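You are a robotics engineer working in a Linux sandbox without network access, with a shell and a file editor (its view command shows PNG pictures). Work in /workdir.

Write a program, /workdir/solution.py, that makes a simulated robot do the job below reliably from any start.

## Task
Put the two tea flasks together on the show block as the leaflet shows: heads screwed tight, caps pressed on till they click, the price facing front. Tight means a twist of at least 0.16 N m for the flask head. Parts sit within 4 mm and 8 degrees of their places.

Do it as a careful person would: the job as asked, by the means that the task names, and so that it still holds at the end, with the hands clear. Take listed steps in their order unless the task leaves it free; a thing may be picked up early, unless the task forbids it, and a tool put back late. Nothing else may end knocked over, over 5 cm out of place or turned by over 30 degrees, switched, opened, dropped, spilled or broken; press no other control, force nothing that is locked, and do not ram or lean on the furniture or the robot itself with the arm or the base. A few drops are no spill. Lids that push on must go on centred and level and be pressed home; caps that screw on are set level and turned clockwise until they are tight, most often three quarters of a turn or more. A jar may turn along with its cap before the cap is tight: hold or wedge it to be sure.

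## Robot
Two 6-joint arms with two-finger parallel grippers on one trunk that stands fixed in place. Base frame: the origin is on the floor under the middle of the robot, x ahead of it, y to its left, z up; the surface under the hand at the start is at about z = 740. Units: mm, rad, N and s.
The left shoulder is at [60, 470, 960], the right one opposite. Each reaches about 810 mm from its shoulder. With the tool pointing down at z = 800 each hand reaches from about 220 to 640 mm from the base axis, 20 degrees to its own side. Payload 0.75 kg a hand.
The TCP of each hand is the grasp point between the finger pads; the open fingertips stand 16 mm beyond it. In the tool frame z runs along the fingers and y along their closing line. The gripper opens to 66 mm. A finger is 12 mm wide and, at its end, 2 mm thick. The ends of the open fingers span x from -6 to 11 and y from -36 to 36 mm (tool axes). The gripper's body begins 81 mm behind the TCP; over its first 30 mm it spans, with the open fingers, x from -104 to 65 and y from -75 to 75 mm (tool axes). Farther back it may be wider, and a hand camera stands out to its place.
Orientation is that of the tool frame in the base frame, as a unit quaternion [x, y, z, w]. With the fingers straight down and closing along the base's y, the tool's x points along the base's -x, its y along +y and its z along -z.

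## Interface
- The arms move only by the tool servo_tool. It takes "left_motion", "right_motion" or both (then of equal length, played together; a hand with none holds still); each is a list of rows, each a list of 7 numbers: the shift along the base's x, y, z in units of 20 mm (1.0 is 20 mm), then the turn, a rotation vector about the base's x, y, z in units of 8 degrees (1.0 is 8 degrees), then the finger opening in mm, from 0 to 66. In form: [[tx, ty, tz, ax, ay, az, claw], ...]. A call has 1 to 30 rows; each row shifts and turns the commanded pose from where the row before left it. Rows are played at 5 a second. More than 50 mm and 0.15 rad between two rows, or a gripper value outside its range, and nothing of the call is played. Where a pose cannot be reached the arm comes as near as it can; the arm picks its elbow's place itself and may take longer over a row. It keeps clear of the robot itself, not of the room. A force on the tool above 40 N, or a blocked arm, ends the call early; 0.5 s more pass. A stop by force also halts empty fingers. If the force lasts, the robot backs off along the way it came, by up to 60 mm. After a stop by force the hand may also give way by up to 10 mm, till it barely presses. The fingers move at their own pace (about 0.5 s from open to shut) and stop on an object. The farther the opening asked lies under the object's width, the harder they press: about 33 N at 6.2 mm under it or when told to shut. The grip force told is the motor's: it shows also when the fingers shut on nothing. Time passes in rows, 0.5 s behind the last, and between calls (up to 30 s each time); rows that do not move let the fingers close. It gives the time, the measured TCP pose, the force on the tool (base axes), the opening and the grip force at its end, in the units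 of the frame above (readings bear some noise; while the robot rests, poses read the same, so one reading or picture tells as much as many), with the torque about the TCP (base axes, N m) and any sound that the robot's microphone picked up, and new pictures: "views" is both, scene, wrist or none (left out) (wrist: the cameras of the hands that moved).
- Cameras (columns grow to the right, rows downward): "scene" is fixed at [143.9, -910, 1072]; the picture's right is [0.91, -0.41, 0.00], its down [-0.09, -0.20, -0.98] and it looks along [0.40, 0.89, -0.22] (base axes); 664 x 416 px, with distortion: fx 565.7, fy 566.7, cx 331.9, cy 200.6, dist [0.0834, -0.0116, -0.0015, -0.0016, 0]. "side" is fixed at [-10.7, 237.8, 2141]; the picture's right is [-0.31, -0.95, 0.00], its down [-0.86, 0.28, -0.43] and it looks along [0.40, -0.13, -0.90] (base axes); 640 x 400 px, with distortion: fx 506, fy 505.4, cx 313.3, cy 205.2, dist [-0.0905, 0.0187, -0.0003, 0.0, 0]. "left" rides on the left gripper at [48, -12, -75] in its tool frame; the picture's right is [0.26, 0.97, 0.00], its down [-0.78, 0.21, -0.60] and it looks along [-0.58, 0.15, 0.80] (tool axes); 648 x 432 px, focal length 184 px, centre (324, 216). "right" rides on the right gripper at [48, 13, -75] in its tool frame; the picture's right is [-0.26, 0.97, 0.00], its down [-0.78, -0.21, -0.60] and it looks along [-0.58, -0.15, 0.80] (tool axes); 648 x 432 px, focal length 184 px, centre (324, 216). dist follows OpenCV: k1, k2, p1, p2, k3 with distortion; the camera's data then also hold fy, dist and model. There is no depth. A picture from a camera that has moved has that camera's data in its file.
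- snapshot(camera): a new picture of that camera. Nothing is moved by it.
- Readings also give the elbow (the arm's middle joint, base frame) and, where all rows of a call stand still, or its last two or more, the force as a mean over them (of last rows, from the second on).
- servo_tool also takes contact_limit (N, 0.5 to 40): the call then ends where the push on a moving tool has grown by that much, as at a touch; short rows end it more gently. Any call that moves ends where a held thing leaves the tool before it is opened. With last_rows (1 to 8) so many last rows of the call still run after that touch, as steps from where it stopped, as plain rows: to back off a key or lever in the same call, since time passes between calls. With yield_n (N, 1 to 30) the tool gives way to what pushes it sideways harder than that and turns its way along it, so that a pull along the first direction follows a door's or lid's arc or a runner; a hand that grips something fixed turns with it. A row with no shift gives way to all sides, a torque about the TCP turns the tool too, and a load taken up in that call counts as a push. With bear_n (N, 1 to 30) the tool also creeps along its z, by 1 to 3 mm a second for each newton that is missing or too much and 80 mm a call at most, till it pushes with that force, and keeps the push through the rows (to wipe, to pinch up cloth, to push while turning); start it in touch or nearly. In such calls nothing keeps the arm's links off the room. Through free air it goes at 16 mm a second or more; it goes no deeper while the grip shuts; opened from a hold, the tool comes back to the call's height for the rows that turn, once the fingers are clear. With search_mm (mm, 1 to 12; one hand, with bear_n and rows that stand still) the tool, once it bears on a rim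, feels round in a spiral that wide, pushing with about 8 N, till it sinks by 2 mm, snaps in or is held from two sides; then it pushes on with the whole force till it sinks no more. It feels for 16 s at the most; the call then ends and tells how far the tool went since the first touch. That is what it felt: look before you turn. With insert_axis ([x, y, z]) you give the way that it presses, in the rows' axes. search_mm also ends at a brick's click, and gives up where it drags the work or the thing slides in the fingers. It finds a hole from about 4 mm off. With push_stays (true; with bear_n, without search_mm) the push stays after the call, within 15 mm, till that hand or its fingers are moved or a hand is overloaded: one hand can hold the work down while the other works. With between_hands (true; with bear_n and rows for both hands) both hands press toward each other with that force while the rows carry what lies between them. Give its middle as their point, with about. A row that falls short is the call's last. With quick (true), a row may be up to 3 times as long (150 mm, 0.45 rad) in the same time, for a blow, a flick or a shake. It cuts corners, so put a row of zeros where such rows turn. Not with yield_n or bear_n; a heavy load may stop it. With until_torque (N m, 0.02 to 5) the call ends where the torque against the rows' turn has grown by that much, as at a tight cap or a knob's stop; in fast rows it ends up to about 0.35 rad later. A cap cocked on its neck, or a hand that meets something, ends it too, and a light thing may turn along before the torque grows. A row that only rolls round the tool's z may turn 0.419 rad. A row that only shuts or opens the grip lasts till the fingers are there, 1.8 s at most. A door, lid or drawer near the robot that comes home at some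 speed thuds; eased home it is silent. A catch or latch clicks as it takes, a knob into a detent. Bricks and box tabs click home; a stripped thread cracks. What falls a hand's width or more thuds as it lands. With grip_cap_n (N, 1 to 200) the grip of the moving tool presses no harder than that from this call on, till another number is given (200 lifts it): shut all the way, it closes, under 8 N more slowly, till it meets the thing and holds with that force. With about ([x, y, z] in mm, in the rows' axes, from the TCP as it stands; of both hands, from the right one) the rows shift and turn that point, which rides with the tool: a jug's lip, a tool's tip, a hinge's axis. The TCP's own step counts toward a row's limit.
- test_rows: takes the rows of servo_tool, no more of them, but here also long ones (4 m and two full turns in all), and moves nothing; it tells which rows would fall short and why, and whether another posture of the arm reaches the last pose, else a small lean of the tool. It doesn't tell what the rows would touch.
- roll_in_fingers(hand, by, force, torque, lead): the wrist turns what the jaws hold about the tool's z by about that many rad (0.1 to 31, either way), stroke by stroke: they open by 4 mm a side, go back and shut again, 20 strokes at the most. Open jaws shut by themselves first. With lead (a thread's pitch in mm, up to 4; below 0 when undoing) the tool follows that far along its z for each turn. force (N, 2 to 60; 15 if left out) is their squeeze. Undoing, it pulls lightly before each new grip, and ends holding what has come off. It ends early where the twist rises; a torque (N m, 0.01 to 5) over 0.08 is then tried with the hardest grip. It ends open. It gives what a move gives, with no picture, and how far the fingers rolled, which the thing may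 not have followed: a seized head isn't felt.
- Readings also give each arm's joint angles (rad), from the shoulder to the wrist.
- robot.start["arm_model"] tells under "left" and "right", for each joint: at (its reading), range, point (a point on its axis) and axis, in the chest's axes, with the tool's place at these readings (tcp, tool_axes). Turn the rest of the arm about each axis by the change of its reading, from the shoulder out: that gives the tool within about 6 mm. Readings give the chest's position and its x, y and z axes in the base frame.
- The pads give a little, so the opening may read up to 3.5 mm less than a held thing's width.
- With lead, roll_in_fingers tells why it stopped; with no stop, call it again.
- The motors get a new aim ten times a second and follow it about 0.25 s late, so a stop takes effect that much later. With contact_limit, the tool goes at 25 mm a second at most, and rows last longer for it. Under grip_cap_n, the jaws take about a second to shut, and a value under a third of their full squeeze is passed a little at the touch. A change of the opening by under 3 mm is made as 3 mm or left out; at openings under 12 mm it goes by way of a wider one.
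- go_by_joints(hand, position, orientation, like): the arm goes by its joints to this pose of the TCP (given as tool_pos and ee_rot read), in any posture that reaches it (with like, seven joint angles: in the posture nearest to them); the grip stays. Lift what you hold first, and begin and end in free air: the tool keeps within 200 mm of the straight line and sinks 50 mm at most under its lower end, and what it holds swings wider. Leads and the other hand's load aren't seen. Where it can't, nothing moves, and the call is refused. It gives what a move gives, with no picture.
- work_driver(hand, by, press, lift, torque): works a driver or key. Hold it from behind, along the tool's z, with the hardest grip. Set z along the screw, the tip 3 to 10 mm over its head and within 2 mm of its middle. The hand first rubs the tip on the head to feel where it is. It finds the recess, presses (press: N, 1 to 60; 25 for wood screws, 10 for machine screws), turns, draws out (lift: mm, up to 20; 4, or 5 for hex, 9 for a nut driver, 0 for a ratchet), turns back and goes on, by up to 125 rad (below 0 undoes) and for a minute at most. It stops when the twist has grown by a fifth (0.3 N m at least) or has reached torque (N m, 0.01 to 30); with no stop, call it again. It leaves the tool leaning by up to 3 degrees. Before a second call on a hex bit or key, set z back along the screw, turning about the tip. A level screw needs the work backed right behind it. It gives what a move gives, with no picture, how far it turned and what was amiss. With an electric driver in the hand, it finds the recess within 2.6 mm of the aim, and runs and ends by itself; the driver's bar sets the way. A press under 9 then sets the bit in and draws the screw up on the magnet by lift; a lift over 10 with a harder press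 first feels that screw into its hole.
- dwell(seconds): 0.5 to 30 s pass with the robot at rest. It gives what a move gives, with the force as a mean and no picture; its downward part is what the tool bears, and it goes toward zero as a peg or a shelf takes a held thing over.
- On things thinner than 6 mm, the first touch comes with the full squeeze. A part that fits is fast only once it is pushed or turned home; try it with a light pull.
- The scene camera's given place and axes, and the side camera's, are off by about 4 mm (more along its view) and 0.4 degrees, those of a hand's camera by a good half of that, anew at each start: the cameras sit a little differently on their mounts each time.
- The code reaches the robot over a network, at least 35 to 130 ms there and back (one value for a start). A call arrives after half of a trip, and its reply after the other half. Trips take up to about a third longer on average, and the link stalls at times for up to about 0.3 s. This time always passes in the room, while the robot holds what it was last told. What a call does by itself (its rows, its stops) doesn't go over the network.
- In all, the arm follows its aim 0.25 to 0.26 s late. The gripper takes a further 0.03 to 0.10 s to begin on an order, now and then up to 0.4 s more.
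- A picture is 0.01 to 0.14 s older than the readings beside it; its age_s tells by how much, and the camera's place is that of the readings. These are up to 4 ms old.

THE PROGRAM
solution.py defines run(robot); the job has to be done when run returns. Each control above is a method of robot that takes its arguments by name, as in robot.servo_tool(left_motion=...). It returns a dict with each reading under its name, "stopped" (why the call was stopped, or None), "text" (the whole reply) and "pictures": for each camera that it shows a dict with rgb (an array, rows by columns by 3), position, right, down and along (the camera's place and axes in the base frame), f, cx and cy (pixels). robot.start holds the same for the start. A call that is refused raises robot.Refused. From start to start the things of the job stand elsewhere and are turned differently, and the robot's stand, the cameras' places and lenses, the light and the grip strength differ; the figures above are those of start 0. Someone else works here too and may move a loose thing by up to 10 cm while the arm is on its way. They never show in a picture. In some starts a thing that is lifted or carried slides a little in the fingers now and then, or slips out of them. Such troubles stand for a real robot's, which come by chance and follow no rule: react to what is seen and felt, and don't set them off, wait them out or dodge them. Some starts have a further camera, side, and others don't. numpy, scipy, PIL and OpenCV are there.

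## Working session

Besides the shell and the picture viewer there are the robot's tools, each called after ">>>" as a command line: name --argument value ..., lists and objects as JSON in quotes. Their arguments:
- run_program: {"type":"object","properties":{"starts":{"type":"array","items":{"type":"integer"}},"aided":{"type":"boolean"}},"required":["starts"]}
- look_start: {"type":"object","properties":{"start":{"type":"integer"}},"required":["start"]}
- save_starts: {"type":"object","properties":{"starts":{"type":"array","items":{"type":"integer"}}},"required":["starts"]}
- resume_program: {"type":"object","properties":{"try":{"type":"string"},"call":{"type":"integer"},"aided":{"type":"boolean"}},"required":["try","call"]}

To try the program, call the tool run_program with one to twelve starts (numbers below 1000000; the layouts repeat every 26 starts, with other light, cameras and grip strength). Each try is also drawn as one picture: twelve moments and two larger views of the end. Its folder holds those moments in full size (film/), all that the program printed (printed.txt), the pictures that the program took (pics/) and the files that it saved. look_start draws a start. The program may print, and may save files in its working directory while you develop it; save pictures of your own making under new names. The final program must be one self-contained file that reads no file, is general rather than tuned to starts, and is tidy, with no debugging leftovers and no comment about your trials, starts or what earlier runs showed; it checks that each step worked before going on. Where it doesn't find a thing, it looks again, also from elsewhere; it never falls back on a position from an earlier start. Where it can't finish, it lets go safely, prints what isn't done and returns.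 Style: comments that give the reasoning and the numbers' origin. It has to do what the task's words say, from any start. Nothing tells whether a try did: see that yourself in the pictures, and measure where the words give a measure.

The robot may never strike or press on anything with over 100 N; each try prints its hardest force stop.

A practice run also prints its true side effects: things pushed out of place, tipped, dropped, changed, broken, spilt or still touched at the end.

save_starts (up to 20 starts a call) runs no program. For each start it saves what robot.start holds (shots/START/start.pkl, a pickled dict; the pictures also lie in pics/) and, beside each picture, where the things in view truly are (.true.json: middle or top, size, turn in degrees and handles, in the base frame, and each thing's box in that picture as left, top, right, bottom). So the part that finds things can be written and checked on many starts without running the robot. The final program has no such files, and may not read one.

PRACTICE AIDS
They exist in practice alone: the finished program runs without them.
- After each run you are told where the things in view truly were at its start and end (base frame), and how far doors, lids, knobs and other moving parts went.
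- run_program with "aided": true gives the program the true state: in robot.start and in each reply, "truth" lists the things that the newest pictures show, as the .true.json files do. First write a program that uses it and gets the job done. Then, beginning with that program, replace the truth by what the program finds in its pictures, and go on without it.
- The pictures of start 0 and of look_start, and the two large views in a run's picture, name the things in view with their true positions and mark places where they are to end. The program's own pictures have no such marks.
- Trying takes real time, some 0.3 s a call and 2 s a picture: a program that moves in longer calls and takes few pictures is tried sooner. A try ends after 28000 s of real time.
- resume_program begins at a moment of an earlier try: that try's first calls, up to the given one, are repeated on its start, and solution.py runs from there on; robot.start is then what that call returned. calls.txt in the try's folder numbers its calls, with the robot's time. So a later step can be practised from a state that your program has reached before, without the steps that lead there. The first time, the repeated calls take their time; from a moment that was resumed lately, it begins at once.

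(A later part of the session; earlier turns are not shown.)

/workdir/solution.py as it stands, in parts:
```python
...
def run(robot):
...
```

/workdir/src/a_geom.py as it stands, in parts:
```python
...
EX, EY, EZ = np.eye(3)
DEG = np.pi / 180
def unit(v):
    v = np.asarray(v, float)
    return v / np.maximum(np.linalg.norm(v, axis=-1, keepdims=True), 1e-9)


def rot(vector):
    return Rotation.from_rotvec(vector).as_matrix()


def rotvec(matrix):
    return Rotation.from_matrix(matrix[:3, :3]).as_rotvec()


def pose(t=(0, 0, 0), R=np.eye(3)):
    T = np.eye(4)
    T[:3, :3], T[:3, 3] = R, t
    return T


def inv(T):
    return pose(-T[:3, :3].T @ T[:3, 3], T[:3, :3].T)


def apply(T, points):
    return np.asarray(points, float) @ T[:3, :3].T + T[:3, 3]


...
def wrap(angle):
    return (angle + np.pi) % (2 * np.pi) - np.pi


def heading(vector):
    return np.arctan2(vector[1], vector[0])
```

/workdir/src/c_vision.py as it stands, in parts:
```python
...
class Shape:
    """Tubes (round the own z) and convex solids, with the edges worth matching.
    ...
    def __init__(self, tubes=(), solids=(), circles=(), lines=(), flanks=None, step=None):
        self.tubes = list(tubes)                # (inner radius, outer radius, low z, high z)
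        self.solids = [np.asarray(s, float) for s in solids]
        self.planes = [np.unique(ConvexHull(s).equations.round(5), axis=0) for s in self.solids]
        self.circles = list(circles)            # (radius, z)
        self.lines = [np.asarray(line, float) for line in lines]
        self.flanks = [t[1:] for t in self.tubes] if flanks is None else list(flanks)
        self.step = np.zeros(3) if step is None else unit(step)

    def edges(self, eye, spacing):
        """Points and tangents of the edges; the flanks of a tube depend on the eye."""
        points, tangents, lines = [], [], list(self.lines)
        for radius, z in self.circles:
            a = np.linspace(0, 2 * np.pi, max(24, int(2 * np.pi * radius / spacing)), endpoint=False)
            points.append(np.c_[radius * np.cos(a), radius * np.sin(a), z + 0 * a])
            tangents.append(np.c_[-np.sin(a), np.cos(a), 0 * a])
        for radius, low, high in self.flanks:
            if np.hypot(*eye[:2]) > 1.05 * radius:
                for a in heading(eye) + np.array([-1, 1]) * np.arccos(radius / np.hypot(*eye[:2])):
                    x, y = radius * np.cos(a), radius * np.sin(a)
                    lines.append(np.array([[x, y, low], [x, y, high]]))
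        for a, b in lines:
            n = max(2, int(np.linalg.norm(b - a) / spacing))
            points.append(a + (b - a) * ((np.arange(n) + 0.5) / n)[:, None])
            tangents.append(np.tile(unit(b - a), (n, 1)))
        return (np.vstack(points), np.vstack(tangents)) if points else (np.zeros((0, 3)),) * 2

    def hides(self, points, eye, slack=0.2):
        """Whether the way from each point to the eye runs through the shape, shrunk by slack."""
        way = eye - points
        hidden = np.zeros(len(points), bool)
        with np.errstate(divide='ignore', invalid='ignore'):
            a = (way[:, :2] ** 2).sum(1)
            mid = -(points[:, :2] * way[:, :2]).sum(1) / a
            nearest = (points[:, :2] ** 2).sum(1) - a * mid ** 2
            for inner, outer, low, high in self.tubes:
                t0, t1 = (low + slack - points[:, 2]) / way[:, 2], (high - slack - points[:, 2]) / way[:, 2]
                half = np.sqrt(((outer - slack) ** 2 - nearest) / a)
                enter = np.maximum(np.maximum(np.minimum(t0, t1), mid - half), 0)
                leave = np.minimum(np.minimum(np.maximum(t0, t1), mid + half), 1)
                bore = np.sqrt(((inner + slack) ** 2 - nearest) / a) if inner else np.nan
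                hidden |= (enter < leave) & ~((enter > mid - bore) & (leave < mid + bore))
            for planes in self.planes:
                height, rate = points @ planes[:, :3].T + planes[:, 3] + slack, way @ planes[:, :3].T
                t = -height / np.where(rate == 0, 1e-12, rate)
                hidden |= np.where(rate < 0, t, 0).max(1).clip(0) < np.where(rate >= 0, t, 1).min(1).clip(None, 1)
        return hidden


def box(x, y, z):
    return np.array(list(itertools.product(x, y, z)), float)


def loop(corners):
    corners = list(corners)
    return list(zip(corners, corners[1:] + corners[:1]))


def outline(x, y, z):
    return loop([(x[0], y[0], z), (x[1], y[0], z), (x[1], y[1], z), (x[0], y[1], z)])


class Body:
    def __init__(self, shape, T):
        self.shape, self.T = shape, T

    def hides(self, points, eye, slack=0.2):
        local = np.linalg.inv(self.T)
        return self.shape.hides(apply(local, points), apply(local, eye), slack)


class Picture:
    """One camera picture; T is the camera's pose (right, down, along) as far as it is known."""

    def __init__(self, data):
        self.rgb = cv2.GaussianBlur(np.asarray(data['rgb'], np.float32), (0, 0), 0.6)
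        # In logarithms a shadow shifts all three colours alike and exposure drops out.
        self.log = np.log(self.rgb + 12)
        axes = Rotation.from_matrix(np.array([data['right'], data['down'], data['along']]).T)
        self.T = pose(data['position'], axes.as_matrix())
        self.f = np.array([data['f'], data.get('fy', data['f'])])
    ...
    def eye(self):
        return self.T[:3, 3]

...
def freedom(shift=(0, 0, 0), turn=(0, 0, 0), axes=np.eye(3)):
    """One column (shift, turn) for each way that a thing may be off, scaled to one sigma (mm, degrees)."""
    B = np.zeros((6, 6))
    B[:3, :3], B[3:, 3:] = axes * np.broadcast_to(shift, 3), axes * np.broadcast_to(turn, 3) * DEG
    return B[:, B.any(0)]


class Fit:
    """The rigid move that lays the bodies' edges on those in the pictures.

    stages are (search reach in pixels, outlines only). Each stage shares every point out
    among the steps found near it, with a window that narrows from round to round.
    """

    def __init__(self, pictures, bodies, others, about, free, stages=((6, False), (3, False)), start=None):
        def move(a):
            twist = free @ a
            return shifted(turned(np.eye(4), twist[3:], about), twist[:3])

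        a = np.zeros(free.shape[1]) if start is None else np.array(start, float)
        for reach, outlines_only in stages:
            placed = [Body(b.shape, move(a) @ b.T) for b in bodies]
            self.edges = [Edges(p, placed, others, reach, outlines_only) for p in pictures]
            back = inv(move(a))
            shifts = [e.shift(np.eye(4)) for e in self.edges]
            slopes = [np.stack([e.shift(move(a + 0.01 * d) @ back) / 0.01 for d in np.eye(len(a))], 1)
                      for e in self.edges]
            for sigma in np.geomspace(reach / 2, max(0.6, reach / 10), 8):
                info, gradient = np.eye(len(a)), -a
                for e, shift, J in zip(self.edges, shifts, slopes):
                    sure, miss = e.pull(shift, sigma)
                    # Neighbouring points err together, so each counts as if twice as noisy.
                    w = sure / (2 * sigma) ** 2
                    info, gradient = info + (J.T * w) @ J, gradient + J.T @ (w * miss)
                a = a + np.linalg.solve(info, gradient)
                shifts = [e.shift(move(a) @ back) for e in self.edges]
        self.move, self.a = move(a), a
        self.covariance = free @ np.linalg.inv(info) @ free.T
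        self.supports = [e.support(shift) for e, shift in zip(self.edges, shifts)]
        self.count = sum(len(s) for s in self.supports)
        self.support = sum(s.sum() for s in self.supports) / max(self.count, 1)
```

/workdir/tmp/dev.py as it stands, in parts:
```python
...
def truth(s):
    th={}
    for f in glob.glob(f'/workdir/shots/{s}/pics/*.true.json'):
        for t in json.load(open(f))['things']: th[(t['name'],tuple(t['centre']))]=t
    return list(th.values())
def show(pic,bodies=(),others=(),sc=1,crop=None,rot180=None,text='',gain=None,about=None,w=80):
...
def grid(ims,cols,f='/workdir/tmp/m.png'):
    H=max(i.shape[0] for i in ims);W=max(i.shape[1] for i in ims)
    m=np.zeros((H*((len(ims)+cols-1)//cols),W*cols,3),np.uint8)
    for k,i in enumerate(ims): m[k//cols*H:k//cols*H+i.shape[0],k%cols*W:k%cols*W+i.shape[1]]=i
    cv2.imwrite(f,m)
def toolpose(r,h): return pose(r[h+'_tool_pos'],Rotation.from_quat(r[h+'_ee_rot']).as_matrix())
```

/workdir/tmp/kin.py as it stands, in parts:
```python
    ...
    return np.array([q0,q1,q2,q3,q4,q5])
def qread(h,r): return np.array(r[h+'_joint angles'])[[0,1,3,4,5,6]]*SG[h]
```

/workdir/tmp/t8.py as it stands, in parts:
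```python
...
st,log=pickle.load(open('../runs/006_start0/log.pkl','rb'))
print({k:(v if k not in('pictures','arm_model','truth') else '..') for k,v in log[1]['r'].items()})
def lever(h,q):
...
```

View /workdir/tmp/m.png

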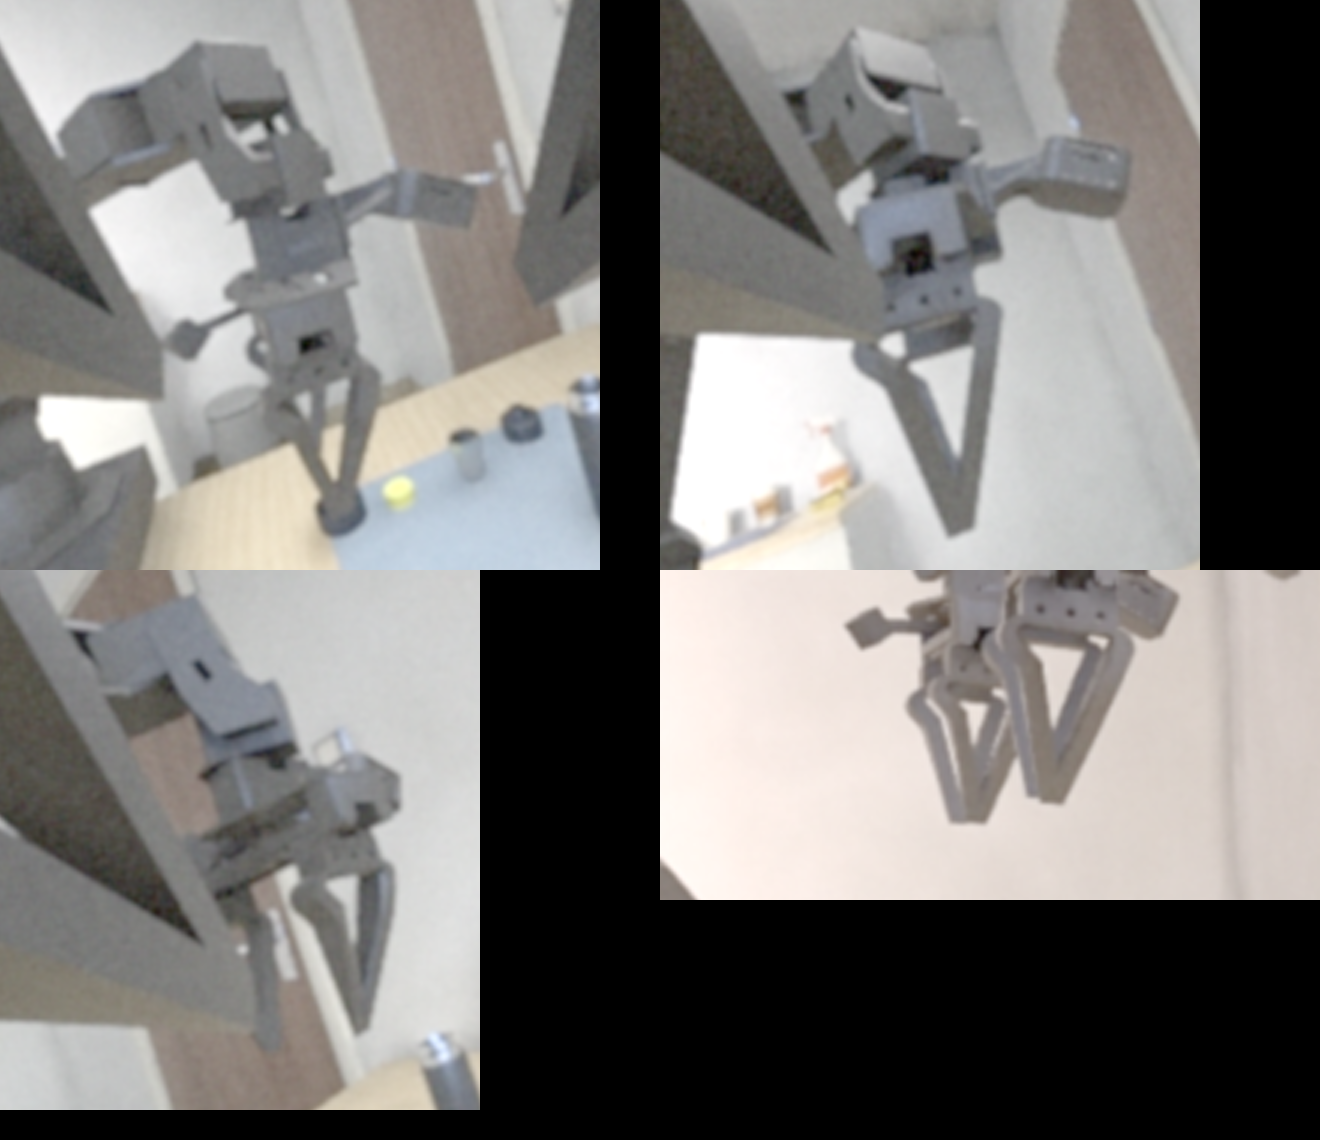

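```bash
cd /workdir; git init -q 2>/dev/null; mv src/c_vision.py src/b_vision.py; python3 - <<'E'
import re
s=open('src/b_vision.py').read()
s=s.replace('''        return hidden


def box(''','''        return hidden

    def distance(self, points):
        """How far the points are from the shape; negative inside."""
        r, z = np.hypot(points[:, 0], points[:, 1]), points[:, 2]
        nearest = np.full(len(points), np.inf)
        for inner, outer, low, high in self.tubes:
            dr, dz = np.maximum(r - outer, inner - r) if inner else r - outer, np.maximum(low - z, z - high)
            nearest = np.minimum(nearest, np.hypot(dr.clip(0), dz.clip(0)) + np.maximum(dr, dz).clip(None, 0))
        for planes in self.planes:
            nearest = np.minimum(nearest, (points @ planes[:, :3].T + planes[:, 3]).max(1))
        return nearest

    def skin(self, spacing):
        """Points spread over the outside of the shape."""
        points = []
        for _, outer, low, high in self.tubes:
            for z in np.linspace(low, high, 2 + int((high - low) / spacing)):
                points.append(circle(outer, z, 4 + int(2 * np.pi * outer / spacing)))
        for corners in self.solids:
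            for a, b, c in corners[ConvexHull(corners).simplices]:
                n = 1 + int(2 * max(np.linalg.norm([a - b, b - c, c - a], axis=1)) / spacing)
                points.append([(i * a + j * b + (n - i - j) * c) / n for i in range(n + 1) for j in range(n + 1 - i)])
        points = np.vstack(self.solids + points)
        first = np.unique(np.round(points / spacing), axis=0, return_index=True)[1]
        return points[np.union1d(first, np.arange(sum(len(s) for s in self.solids)))]


def circle(radius, z, n):
    a = np.linspace(0, 2 * np.pi, n, endpoint=False)
    return np.c_[radius * np.cos(a), radius * np.sin(a), z + 0 * a]


def box(''')
s=s.replace('''            a = np.linspace(0, 2 * np.pi, max(24, int(2 * np.pi * radius / spacing)), endpoint=False)
            points.append(np.c_[radius * np.cos(a), radius * np.sin(a), z + 0 * a])
            tangents.append(np.c_[-np.sin(a), np.cos(a), 0 * a])
''','''            points.append(circle(radius, z, max(24, int(2 * np.pi * radius / spacing))))
            tangents.append(np.cross(EZ, points[-1]) / radius)
''')
s=s.replace('''        self.step = np.zeros(3) if step is None else unit(step)
''','''        self.step = np.zeros(3) if step is None else unit(step)
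        corners = [box((-r, r), (-r, r), (low, high)) for _, r, low, high in self.tubes] + self.solids + self.lines
        self.bounds = np.array([np.vstack(corners).min(0), np.vstack(corners).max(0)])
''')
s=s.replace('''        return self.shape.hides(apply(local, points), apply(local, eye), slack)
''','''        return self.shape.hides(apply(local, points), apply(local, eye), slack)

    def distance(self, points, cap):
        """Distances of the points from the body, worked out only where they are under cap."""
        local = apply(inv(self.T), points)
        near = ((local > self.shape.bounds[0] - cap) & (local < self.shape.bounds[1] + cap)).all(1)
        result = np.full(len(points), float(cap))
        result[near] = self.shape.distance(local[near]).clip(None, cap)
        return result
''')
s=s.replace('''        self.move, self.a = move(a), a
        self.covariance = free @ np.linalg.inv(info) @ free.T
''','''        self.move, self.a, self.doubt = move(a), a, np.linalg.inv(info)
        self.covariance = free @ self.doubt @ free.T
''')
s=s.replace('''        self.support = sum(s.sum() for s in self.supports) / max(self.count, 1)''','''        self.total = sum(s.sum() for s in self.supports)
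        self.support = self.total / max(self.count, 1)''')
s=s.rstrip()+'\n'
open('src/b_vision.py','w').write(s)
s=open('src/a_geom.py').read().rstrip()+'''


def twist(T, origin):
    """The shift and the turn that lead from the pose origin to the pose T."""
    return np.r_[T[:3, 3] - origin[:3, 3], rotvec(T[:3, :3] @ origin[:3, :3].T)]


def moved(T, by):
    return pose(T[:3, 3] + by[:3], rot(by[3:]) @ T[:3, :3])
'''
open('src/a_geom.py','w').write(s)
E
cat > src/c_kit.py <<'E'


# ----------------------------------------------------------------------------
# The kit. All sizes were measured in close-up pictures. Places are given in the
# kit's own frame: on the floor under the middle of the show block, x away from
# the robot, y to its left. Where that frame lies is found anew in every run.
# ----------------------------------------------------------------------------
TABLE_TOP, BOARD_TOP, BLOCK_TOP = 740.0, 748.0, 758.3
BOARD_X, BOARD_Y = (-192.3, 146.2), (-429.3, 429.3)
BLOCK_X, BLOCK_Y = (-62.3, 62.3), (-115.0, 115.0)
SEATS = {1: (15.6, 60.1, BLOCK_TOP), -1: (15.6, -60.1, BLOCK_TOP)}      # by side: 1 is left, -1 is right
SLOT = (-46.0, 0.0, BLOCK_TOP)
STANDS = {1: (-102.5, 175.0, BOARD_TOP), -1: (-102.5, -175.0, BOARD_TOP)}
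HOLDER = (-147.5, 0.0, BOARD_TOP)

# The board is blue and all around it is wood, which gives its outline a known colour step.
BOARD = Body(Shape(solids=[box(BOARD_X, BOARD_Y, (-1, 0))], lines=outline(BOARD_X, BOARD_Y, 0), step=(1, 0, -1)),
             pose((0, 0, BOARD_TOP)))
BLOCK = Body(Shape(solids=[box(BLOCK_X, BLOCK_Y, (BOARD_TOP, BLOCK_TOP))], step=(-1, 0, 1),
                   lines=outline(BLOCK_X, BLOCK_Y, BOARD_TOP) + outline(BLOCK_X, BLOCK_Y, BLOCK_TOP)), pose())
SEAT = Shape(tubes=[(32.1, 36.5, 0, 8.5)], circles=[(r, z) for r in (32.1, 36.5) for z in (0.1, 8.5)])
LANDMARKS = [BOARD, BLOCK] + [Body(SEAT, pose(place)) for place in SEATS.values()]

TABLE = Body(Shape(solids=[box((-900, 900), (-1200, 1200), (600, TABLE_TOP)),
                           box(BOARD_X, BOARD_Y, (TABLE_TOP, BOARD_TOP - 1))]), pose())
SLOT_WALLS = Body(Shape(solids=[box((2.3 * s, 5.5 * s), (-34, 34), (0, 13)) for s in (1, -1)]
                        + [box((-5.5, 5.5), (31 * s, 34 * s), (0, 13)) for s in (1, -1)]), pose(SLOT))
LEAFLET = Body(Shape(solids=[[(x, y, z) for x, z in ((152, 740), (152, 752), (302, 1010), (380, 740))
                              for y in (-213, 213)]]), pose())
FITTINGS = [SLOT_WALLS, LEAFLET, Body(Shape(solids=[box((-5, 5), (-21, 21), (0, 9))]), pose(HOLDER))]
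FITTINGS += [Body(Shape(tubes=[(0, 25, 0, 7.5), (0, 17, 0, 13)]), pose(place)) for place in STANDS.values()]


class Kind:
    """A sort of part. Its frame is at the middle of its underside, z up when it stands as it should."""

    def __init__(self, name, shape, width, grip_height, grip_force, round_=True):
        self.name, self.shape, self.round = name, shape, round_
        self.width, self.grip_height, self.grip_force = width, grip_height, grip_force
        self.height = shape.bounds[1, 2]
        self.skin = shape.skin(8)


BOOT = Kind('boot', Shape(tubes=[(27.6, 29.4, 0, 25.7), (0, 28, 0, 3)], flanks=[(29.4, 0, 25.7)],
                          circles=[(29.4, 25.7), (27.6, 25.7), (29.4, 0.1)]), 58.8, 21, 12)
FLASK = Kind('flask', Shape(tubes=[(0, 25.6, 0, 110), (0, 23.5, 110, 113), (17.9, 19.3, 113, 129.6)],
                            flanks=[(25.6, 0, 110), (19.3, 114, 129.6)],
                            circles=[(25.6, 0.1), (17.9, 129.6), (19.3, 129.6)]), 51.2, 88, 25)
RING = Kind('carry ring', Shape(tubes=[(20.8, 27.3, 0, 5.8)],
                                solids=[box((26, 48), (7 * s, 9.5 * s), (2, 5.5)) for s in (1, -1)]
                                + [box((45, 48), (-8, 8), (2, 5.5))],
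                                circles=[(27.3, 5.8), (20.8, 5.8), (27.3, 0.1)],
                                lines=[((28, y, 5.5), (44, y, 5.5)) for y in (-9.5, -7, 7, 9.5)]
                                + [((48, -6, 5.5), (48, 6, 5.5))]), 54.6, 4, 12, round_=False)
STRAINER = Kind('strainer', Shape(tubes=[(0, 15.7, 0, 41.5), (15.3, 20.1, 41.5, 49.5)],
                                  circles=[(20.1, 49.5), (15.3, 49.5), (20.1, 41.5), (15.7, 0.1)]), 40.2, 46, 12)
HEAD = Kind('head', Shape(tubes=[(0, 25.85, 0, 23.5), (6.4, 10.7, 23.5, 36.6)],
                          circles=[(25.85, 0.1), (25.85, 23.5), (10.7, 36.6), (6.4, 36.6)]), 51.7, 14, 30)
CAP = Kind('cap', Shape(tubes=[(0, 17.05, 0, 14.3), (0, 14.2, 14.3, 18)], flanks=[(17.05, 0, 14.3)],
                        circles=[(17.05, 0.1), (17.05, 14.3), (14.2, 18)]), 34.1, 11, 20)
SIGN_X, SIGN_Y = (-1.6, 1.6), (-28.8, 28.8)
SIGN = Kind('price sign', Shape(solids=[box(SIGN_X, SIGN_Y, (0, 47))],
                                lines=outline(SIGN_X, SIGN_Y, 47) + outline(SIGN_X, SIGN_Y, 0.1)
                                + [((x, y, 0), (x, y, 47)) for x in SIGN_X for y in SIGN_Y]),
            57.6, 36, 6, round_=False)


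class Part(Body):
    def __init__(self, kind, side, colour):
        super().__init__(kind.shape, None)
        self.kind, self.side, self.colour = kind, side, colour
        self.name = {1: 'left ', -1: 'right ', 0: ''}[side] + kind.name
E
cat > src/d_arm.py <<'E'


# ----------------------------------------------------------------------------
# The arm. Link lengths and ranges are those of robot.start["arm_model"]. Its
# third joint is locked; the other six are counted so that both arms are alike.
# ----------------------------------------------------------------------------
SHOULDER = np.array([60.0, 470.0, 960.0])
UPPER_ARM, FOREARM, HAND = np.array([59.55, 0.0, 300.0]), 300.0, 199.7
JOINTS = [0, 1, 3, 4, 5, 6]
JOINT_SIGNS = {1: np.array([-1, 1, 1, -1, 1, -1]), -1: np.ones(6)}
JOINT_RANGE = np.array([(-3.05, 3.05), (-1.81, 1.22), (0.04, 3.10), (-3.05, 3.05), (-1.83, 2.19), (-3.05, 3.05)])
WRIST_REACH = 591.0                 # from the shoulder; rows fall short from about 597 mm on
STIFFNESS = np.array([70, 115, 180, 20, 48, 20])       # N m / rad, from the force read against the joints' lag
DOWN = np.diag([-1.0, 1.0, -1.0])   # the tool with its fingers straight down
OPEN = 66.0
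PAD = np.array([4.0, 0.0, 8.0])     # the middle of the pads' last 16 mm, in the tool frame


def chain(q):
    """The tool's pose in the shoulder's frame, and each joint's axis and a point on it."""
    R, axes, frames = np.eye(3), [], []
    for angle, (i, j, k) in zip(q, [(0, 1, 2), (2, 0, 1), (2, 0, 1), (0, 1, 2), (2, 0, 1), (0, 1, 2)]):
        step = np.eye(3)
        step[i, i] = step[j, j] = np.cos(angle)
        step[j, i], step[i, j] = np.sin(angle), -np.sin(angle)
        axes.append(R[:, k])
        R = R @ step
        frames.append(R)
    elbow = frames[1] @ UPPER_ARM
    wrist = elbow + FOREARM * frames[2][:, 2]
    return pose(wrist + HAND * R[:, 2], R), np.array(axes), np.array([0 * elbow, 0 * elbow, elbow] + [wrist] * 3)


def jacobian(q, point=(0, 0, 0)):
    T, axes, origins = chain(q)
    return np.vstack([np.cross(axes, apply(T, point) - origins).T, axes.T])


def postures(T):
    """The two elbow-up postures that give this tool pose; none where it is too far or too near."""
    wrist, upper = T[:3, 3] - HAND * T[:3, 2], np.linalg.norm(UPPER_ARM)
    reach, crank = np.linalg.norm(wrist), np.arctan2(UPPER_ARM[0], UPPER_ARM[2])
    if not 150 < reach < WRIST_REACH:
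        return []
    bend = np.arccos((reach ** 2 - upper ** 2 - FOREARM ** 2) / (2 * upper * FOREARM))
    lean = (np.arctan2(np.hypot(*wrist[:2]), wrist[2])
            - np.arctan2(FOREARM * np.sin(bend), upper + FOREARM * np.cos(bend)))
    first = [heading(wrist), lean - crank, bend + crank]
    M = chain(first + [0, 0, 0])[0][:3, :3].T @ T[:3, :3]
    roll, pitch, spin = heading(M[:, 2]), np.arccos(M[2, 2].clip(-1, 1)), np.arctan2(M[2, 1], -M[2, 0])
    return [np.r_[first, roll, pitch, spin], np.r_[first, wrap(roll + np.pi), -pitch, wrap(spin + np.pi)]]


def usual_lag(q, way):
    """How far each joint's command leads it (rad) while it moves the given way: friction and sag, as measured."""
    T, axes, _ = chain(q)
    lever, hanging = np.sin(q[1] + 0.2), axes @ np.cross(T[:3, 2], -EZ)
    lag = way * np.array([2.4, 0, 7.5, 1.7, 4.4, 2.0]) - np.array([0, 0, 4, 17 * hanging[3], 11 * hanging[4], 0])
    lag[1] = 3 - 13.5 * lever if way[1] > 0 else -30 - 29 * lever
    return lag / 1000


def finger(gap, side, corners):
    return (np.array(corners, float) + [0, (gap - OPEN) / 2, 0]) * [1, side, 1]


def gripper(gap):
    """The gripper as an obstacle. Sizes are the robot's data sheet's, shared out as the pictures show."""
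    blade = [(x, y, z) for xs, ys, z in (((0, 10), (33, 36), 16), ((-27, 32), (39, 55), -50),
                                         ((-22, 26), (39, 75), -81)) for x in xs for y in ys]
    return Shape(solids=[finger(gap, 1, blade), finger(gap, -1, blade)])


PALM = Shape(solids=[box((-32, 32), (-75, 75), (-111, -81)), box((-104, -25), (-26, 26), (-140, -81)),
                     box((30, 68), (-28, 28), (-100, -68)), box((-38, 38), (-42, 42), (-225, -111))])
PALM_SKIN = PALM.skin(20)
LINK = Shape(tubes=[(0, 42, 0, 300)])


def finger_screen(gap):
    """What the fingers hide from their own camera."""
    blade = [(9.6, 33, 17), (0.5, 33, 17), (-25, 39.5, -48), (-17, 40, -85), (24, 41, -85), (30, 41, -50),
             (20, 39, -36), (9.6, 36, 17), (0.5, 36, 17), (-17, 62, -85), (24, 62, -85), (30, 62, -50),
             (20, 56, -30), (-19, 62, -55)]
    return Shape(solids=[finger(gap, 1, blade), finger(gap, -1, blade), box((-30, 22), (-75, 75), (-110, -74))])


def finger_edges(gap):
    """The dark fingers' outlines in the tool frame, which tell how the camera sits on the hand."""
    lines = [((-0.2, 33.0, 15.1), (-22.9, 39.3, -46.5)), ((8.6, 33.1, 16), (1.2, 33.1, 16)),
             ((18.2, 55.5, -29.5), (9.3, 34.9, 16.1)), ((-17.3, 40.5, -58), (-17.5, 40.6, -66))]
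    shape = Shape(lines=[finger(gap, 1, line) for line in lines], step=(1, 1, 1))
    return [Body(shape, np.diag([1.0, side, 1, 1])) for side in (1, -1)]


class Trouble(Exception):
    """A step went otherwise than planned; the job looks again and decides anew."""


class Arm:
    """One arm, seen in the kit's frame.

    The readings are degrees off the truth, but a few constants explain that to half a millimetre:
    the joints' zeros, the shoulder's place and the camera's seat. A Kalman filter learns them from
    every picture that shows the board or the block.
    """

    # One sigma (rad, mm) of: six joint zeros, the shoulder's shift and turn, the camera's shift and turn.
    DOUBT = np.r_[np.array([1.5, 1, 1, 4.5, 1, 2.5]) * DEG, 15, 15, 4, np.array([0.5, 0.5, 1]) * DEG,
                  1.6, 1.6, 3, np.full(3, 0.3 * DEG)]
    # What those constants leave unexplained in any one picture.
    SCATTER = np.r_[np.full(3, 0.5), np.full(3, 0.15 * DEG)]

    def __init__(self, robot, side, kit):
        self.robot, self.side, self.name = robot, side, 'left' if side > 0 else 'right'
        self.shoulder = SHOULDER * [1, side, 1]
        self.stand = inv(kit) @ pose(self.shoulder)
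        self.seat = pose((47.7, -12.7 * side, -75.45),
                         Rotation.from_euler('ZYX', [90 - 14.85 * side, 0, -36.65], degrees=True).as_matrix())
        self.x, self.P = np.zeros(18), np.diag(self.DOUBT ** 2)
        self.way, self.extra_lag = np.ones(6), {1: np.zeros(6), -1: np.zeros(6)}
        self.opening, self.push, self.heard = OPEN, np.zeros(3), ''
        self.held = self.in_hand = None
        self.read(robot.start)
        self.guess_command()

    # -- where things are ------------------------------------------------------

    def read(self, reply):
        self.reply, self.gap = reply, reply[self.name + '_finger_gap']
        q = np.array(reply[self.name + '_joint angles'])[JOINTS] * JOINT_SIGNS[self.side]
        # Angles are told to 1 mrad only, the tool's place to 0.1 mm: let that sharpen them.
        J, miss = jacobian(q)[:3], reply[self.name + '_tool_pos'] - self.shoulder - chain(q)[0][:3, 3]
        self.q = q + J.T @ np.linalg.solve(J @ J.T + 300 ** 2 * np.eye(3), miss)

    def base(self, x=None):
        return moved(self.stand, (self.x if x is None else x)[6:12])

    def tool(self, q=None, x=None):
        x = self.x if x is None else x
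        return self.base(x) @ chain((self.q if q is None else q) + x[:6])[0]

    def mount(self, x=None):
        return self.seat @ moved(np.eye(4), (self.x if x is None else x)[12:])

    def solve(self, T, near=None):
        """The readings at which the tool truly has the pose T: all of them, or the one nearest to a posture."""
        found = [q - self.x[:6] for q in postures(inv(self.base()) @ T)]
        found = [q for q in found if (q > JOINT_RANGE[:, 0] + 0.08).all() and (q < JOINT_RANGE[:, 1] - 0.08).all()]
        return found if near is None else min(found, key=lambda q: np.abs(q - near).sum(), default=None)

    def bodies(self):
        """The arm as an obstacle to sight and to the other arm."""
        joints = apply(self.base(), chain(self.q + self.x[:6])[2][1:4])
        links = [Body(LINK, pose(a, Rotation.align_vectors([b - a], [EZ])[0].as_matrix()))
                 for a, b in zip(joints, joints[1:])]
        return links + [Body(PALM, self.tool()), Body(gripper(self.gap), self.tool())]

    # -- calibration -----------------------------------------------------------

    def learn(self, picture, camera, scatter, bodies, others, stages, starts=(0,)):
        """Update the constants from a picture of known bodies; camera(x) is its pose as they predict it."""
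        picture.T = camera(self.x)
        H = np.stack([twist(camera(self.x + 1e-3 * d), picture.T) for d in np.diag(self.DOUBT)], 1) / (1e-3 * self.DOUBT)
        # Sorted so that the first freedom is the one that moves the picture most, a turn counting at 200 mm.
        scale = np.repeat([1.0, 200.0], 3)
        spread, axes = np.linalg.eigh((H @ self.P @ H.T + np.diag(scatter ** 2)) * np.outer(scale, scale))
        free = (axes * np.sqrt(spread))[:, ::-1] / scale[:, None]
        # The bodies moving one way is the camera moving the other.
        fit = max((Fit([picture], bodies, others, picture.eye, -free, stages, start * np.eye(6)[0])
                   for start in starts), key=lambda f: f.total - f.a @ f.a)
        if fit.support > 0.4 and fit.a @ fit.a < 40:
            gain = self.P @ H.T @ np.linalg.inv(free).T
            step = gain @ fit.a
            self.x = self.x + step
            self.P = self.P - gain @ (np.eye(6) - fit.doubt) @ gain.T
            # Some doubt returns: for the curvature over a long step, and so that the filter never goes deaf.
            self.P += np.diag((0.01 * self.DOUBT) ** 2 + (0.02 * self.DOUBT * np.abs(step / self.DOUBT).max()) ** 2)
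            picture.T = inv(fit.move) @ picture.T
        return fit

    def look(self, others, rough=False):
        """A picture from the hand's camera, placed in the kit's frame by the landmarks in it."""
        reply = self.robot.snapshot(camera=self.name)
        picture = Picture(reply['pictures'][self.name])
        if rough:
            self.learn(picture, self.mount, self.SCATTER / 2, finger_edges(self.gap), [],
                       ((16, True), (6, True), (3, True)), starts=(-1, 0, 1))
        picture.screens = [Body(finger_screen(self.gap), inv(self.mount()))]
        stages = ((50, True), (25, True), (10, True), (4, False)) if rough else ((6, True), (3, False))
        picture.fit = self.learn(picture, lambda x: self.tool(x=x) @ self.mount(x), self.SCATTER, LANDMARKS, others,
                                 stages, starts=(-2, -1, 0, 1, 2) if rough else (0,))
        picture.tool = picture.T @ inv(self.mount())
        return picture

    # -- motion ----------------------------------------------------------------

    def lag(self, q, way):
        return usual_lag(q, way) + np.where(way > 0, self.extra_lag[1], self.extra_lag[-1])

    def guess_command(self):
        """Rows count from the commanded pose, which no reading tells: estimate it after a stop."""
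        self.command, self.in_step = chain(self.q + usual_lag(self.q, np.ones(6)))[0], False

    def note(self, reply):
        self.read(reply)
        self.heard += ' '.join(line for line in reply['text'].lower().splitlines() if 'sound' in line or 'heard' in line)

    def jump(self, q):
        """Go by joints through free air; that sets the commanded pose exactly."""
        target = chain(q)[0]
        like = np.zeros(7)
        like[JOINTS] = q * JOINT_SIGNS[self.side]
        before = self.q
        self.note(self.robot.go_by_joints(hand=self.name, position=(target[:3, 3] + self.shoulder).tolist(),
                                          orientation=Rotation.from_matrix(target[:3, :3]).as_quat().tolist(),
                                          like=like.tolist()))
        self.command, self.in_step, self.way = target, True, np.where(self.q >= before, 1.0, -1.0)

    def play(self, path, push=(0, 0, 0), free=True, **options):
        """Lead the joints through the postures, a row each, while the pads come to push with the given force.

        The joints are springs with friction, so each is commanded ahead by its lag, and by the
        deflection that the push takes. In free air, what they still miss corrects the lags.
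        """
        start, aim, rows, pushes = self.q, self.q.copy(), [], np.linspace(self.push, push, len(path) + 1)[1:]
        for q, self.push in zip(path, pushes):
            change = q - aim
            goes = (change * self.way > 0) | (np.abs(change) > 0.0006)      # not worth reversing for less
            self.way, aim = np.where(goes, np.sign(change), self.way), np.where(goes, q, aim)
            load = jacobian(aim + self.x[:6], PAD)[:3].T @ self.push / 1000
            target = chain(aim + self.lag(aim, self.way) + load / STIFFNESS)[0]
            step = twist(target, self.command)
            n = int(max(np.linalg.norm(step[:3]) / 48, np.linalg.norm(step[3:]) / 0.145)) + 1
            rows += [np.r_[step[:3] / 20 / n, step[3:] / (8 * DEG) / n, self.opening].tolist()] * n
            self.command = target
        for k in range(0, len(rows), 30):
            self.note(self.robot.servo_tool(**{self.name + '_motion': rows[k:k + 30]}, **options))
            cut_short = self.reply['stopped'] or next((key for key in self.reply if 'out of reach' in key), None)
            if cut_short:
                self.push = np.zeros(3)
                self.guess_command()
                raise Trouble(f'the {self.name} arm stopped: {cut_short}')
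        if free:
            miss = np.where(np.abs(aim - start) > 0.0005, aim - self.q, 0).clip(-0.02, 0.02)
            for way, extra in self.extra_lag.items():
                extra[:] = (extra + miss * np.where(self.way == way, 0.8, 0.3)).clip(-0.03, 0.03)

    def line(self, T, step=8.0, start=None):
        """Postures along the straight way to T, slow at both ends; None where the arm cannot follow it."""
        q = self.q if start is None else start
        origin, path = self.tool(q), []
        way = twist(T, origin)
        for share in eased(max(np.linalg.norm(way[:3]), 150 * np.linalg.norm(way[3:])) / step):
            before, q = q, self.solve(moved(origin, share * way), q)
            if q is None or np.abs(q - before).max() > 0.5:
                return None
            path.append(q)
        return path

    def glide(self, T, step=8.0, **options):
        path = self.line(T, step)
        if path is None:
            raise Trouble(f'the {self.name} arm cannot go straight there')
        self.play(path, **options)

    def settle(self, T, point=PAD, within=0.5, tries=5):
        """Correct until the given point of the tool is where the pose T has it; height matters least."""
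        for _ in range(tries):
            miss = apply(T, point) - apply(self.tool(), point)
            turn = np.linalg.norm(twist(T, self.tool())[3:])
            if np.hypot(*miss[:2]) < within and abs(miss[2]) < 3 * within and turn < 1.5 * within * DEG:
                return
            self.glide(T, step=4.0)

    def grip(self, opening, force=None, rows=1):
        """Work the fingers while the arm's command stays as it is."""
        self.opening = float(np.clip(opening, 0, OPEN))
        options = {} if force is None else {'grip_cap_n': force}
        self.note(self.robot.servo_tool(**{self.name + '_motion': [[0] * 6 + [self.opening]] * rows}, **options))


def eased(rows):
    """Shares of a way that takes this many rows at full speed; the slow end keeps the joints from coasting."""
    n = int(np.ceil(1.5 * rows)) + 1
    t = np.arange(1, n + 1) / n
    return t * t * (3 - 2 * t)


def swing(q0, q1, step=40.0):
    """Postures along the straight way in joint space."""
    longest = max(np.linalg.norm(jacobian(q) @ (q1 - q0) * np.repeat([1, 300], 3)) for q in (q0, (q0 + q1) / 2, q1))
    return [q0 + share * (q1 - q0) for share in eased(max(longest, 150 * np.abs(q1 - q0).max()) / step)]
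E
cat > tmp/t12.py <<'E'
from dev import *
def find_kit(p):
    best=None
    for x in (500,575,650):
        for y in (-120,-60,0,60,120):
            K=pose((x,y,0));f=Fit([p],[Body(b.shape,K@b.T) for b in LANDMARKS[:2]],[],K[:3,3],freedom((60,60,0),(0,0,6)),((40,True),(15,True),(5,True)))
            if best is None or f.total>best[0].total: best=f,f.move@K
    return best
ims=[]
for s in range(26):
    st=load(s);p=Picture(st['pictures']['scene']);t=time.time();f,K=find_kit(p)
    sg=[t for t in truth(s) if t['name']=='price sign'][0]['centre']
    p.T=inv(K)@p.T;g=Fit([p],LANDMARKS,[],p.eye,freedom(8,.6),((8,True),(3,False)));p.T=inv(g.move)@p.T
    print(s,K[:3,3]-[sg[0]+147.5,sg[1],0],(rotvec(K)/DEG)[2].round(2),round(f.support,2),round(g.support,2),g.a,round(time.time()-t,1),p.eye)
    if s in(5,15,21,24): ims.append(show(p,LANDMARKS+[Body(Shape(lines=[(a,b) for a in LEAFLET.shape.solids[0] for b in LEAFLET.shape.solids[0] if a[1]==b[1] or a[0]==b[0]]),pose())]))
grid(ims,2)
E
cd tmp; python3 t12.py
```

```text
0 [-3.61  7.74  0.  ] 0.24 0.6 0.7 [ 0.19 -0.37  0.25  0.05  0.51  0.05] 0.3 [-433.26 -913.04 1069.98]
1 [ 2.93 -8.07  0.  ] 0.19 0.52 0.7 [-0.38  1.28  0.61  0.2  -0.1  -0.  ] 0.3 [-392.44  884.28 1081.13]
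2 [-5.9   7.64  0.  ] -0.04 0.46 0.72 [ 0.6  -0.72  0.32  0.34  0.75  0.25] 0.3 [-590.31  792.64 1170.71]
3 [-10.09   7.22   0.  ] 0.15 0.5 0.74 [ 0.28 -1.63  0.76  0.56  0.59  0.23] 0.3 [ -394.1  -1152.39  1447.04]
4 [7.61 6.5  0.  ] -0.6 0.64 0.71 [ 0.14 -1.5   0.41  0.16  0.53  0.14] 0.3 [-363.84 -897.26 1088.31]
5 [3.31 0.65 0.  ] -0.02 0.51 0.71 [-0.65  0.52  0.54  0.07 -0.16  0.01] 0.3 [-509.27  810.93 1156.84]
6 [ 14.43 -21.26   0.  ] 0.69 0.39 0.69 [-0.92  4.1   1.23 -0.22 -0.13 -0.69] 0.3 [-729.93 1021.89 1424.5 ]
7 [-8.8   0.42  0.  ] -0.45 0.54 0.71 [ 0.28 -0.67  0.34  0.52  0.36  0.29] 0.3 [-519.54  788.39 1283.98]
8 [  8.92 -14.07   0.  ] -0.45 0.69 0.74 [-0.18  0.09  0.62 -0.37  0.09 -0.15] 0.3 [-305.86 -813.37 1295.82]
9 [ -3.17 -17.62   0.  ] 0.11 0.62 0.74 [-0.27  0.78  0.64 -0.34  0.13 -0.24] 0.2 [ -557.17 -1530.87  1340.06]
10 [-4.78 -0.36  0.  ] -0.32 0.54 0.72 [-0.37  0.5   0.86  0.18  0.02  0.07] 0.3 [-295.32  849.76 1232.11]
11 [-9.07 -5.01  0.  ] 0.22 0.47 0.72 [ 0.72  0.79  0.6  -0.71  0.94 -0.16] 0.3 [-348.56 -833.74 1307.03]
12 [ 7.05 18.05  0.  ] -0.36 0.44 0.76 [-0.35 -2.49  0.87  0.78  0.23  0.51] 0.2 [ -556.37 -1109.23  1384.91]
13 [15.03  0.79  0.  ] -0.8 0.38 0.71 [-0.45 -1.52  0.77  0.39  0.08  0.38] 0.3 [-496.04 -906.64 1172.21]
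14 [4.55 6.04 0.  ] -0.22 0.61 0.74 [-0.07 -1.03  0.46  0.24  0.23  0.19] 0.3 [ -548.81 -1150.53  1330.39]
15 [-7.23 -4.42  0.  ] -0.22 0.58 0.69 [ 0.32 -0.17  0.66  0.    0.85  0.06] 0.3 [-513.69 -825.1  1127.11]
16 [-4.16 -2.48  0.  ] -0.31 0.46 0.66 [ 0.6  -0.12  0.52  0.2   1.11 -0.01] 0.3 [-295.89  925.94 1119.91]
17 [-2.43 -8.47  0.  ] -0.14 0.61 0.7 [ 0.3   0.13  0.54 -0.32  0.63 -0.09] 0.3 [-272.75 -953.22 1194.85]
18 [-3.14 37.23  0.  ] 0.08 0.41 0.74 [-0.07 -4.79  0.56  0.52  0.16  0.2 ] 0.3 [-322.89 -935.1  1131.51]
19 [ 14.52 -22.6    0.  ] 0.41 0.4 0.7 [-0.97  4.06  0.83 -0.17 -0.31 -0.55] 0.3 [-715.25 1084.15 1318.66]
20 [11.82  9.99  0.  ] 0.13 0.32 0.72 [-1.98 -1.42  1.14 -0.26 -0.95 -0.35] 0.3 [-526.33 -843.45 1127.66]
21 [-0.57 -1.2   0.  ] 0.06 0.61 0.73 [-0.56  0.5   0.9   0.1   0.29  0.1 ] 0.3 [-538.07  821.99 1166.4 ]
22 [  2.95 -18.78   0.  ] -0.35 0.33 0.71 [-0.71  0.98  0.35 -0.52 -0.14  0.02] 0.3 [-369.89  854.68 1157.94]
23 [ 2.74 -2.43  0.  ] -0.26 0.57 0.71 [-0.69  0.59  0.95  0.18  0.19  0.14] 0.3 [-504.36  840.18 1135.89]
24 [-2.96  8.35  0.  ] 0.07 0.73 0.76 [ 0.   -0.09  1.    0.35  0.58  0.19] 0.3 [-465.86  755.3  1287.69]
25 [-9.11  4.79  0.  ] -0.41 0.59 0.7 [-0.04 -0.25  0.72  0.42  0.52  0.3 ] 0.3 [-469.56  795.79 1147.9 ]
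```

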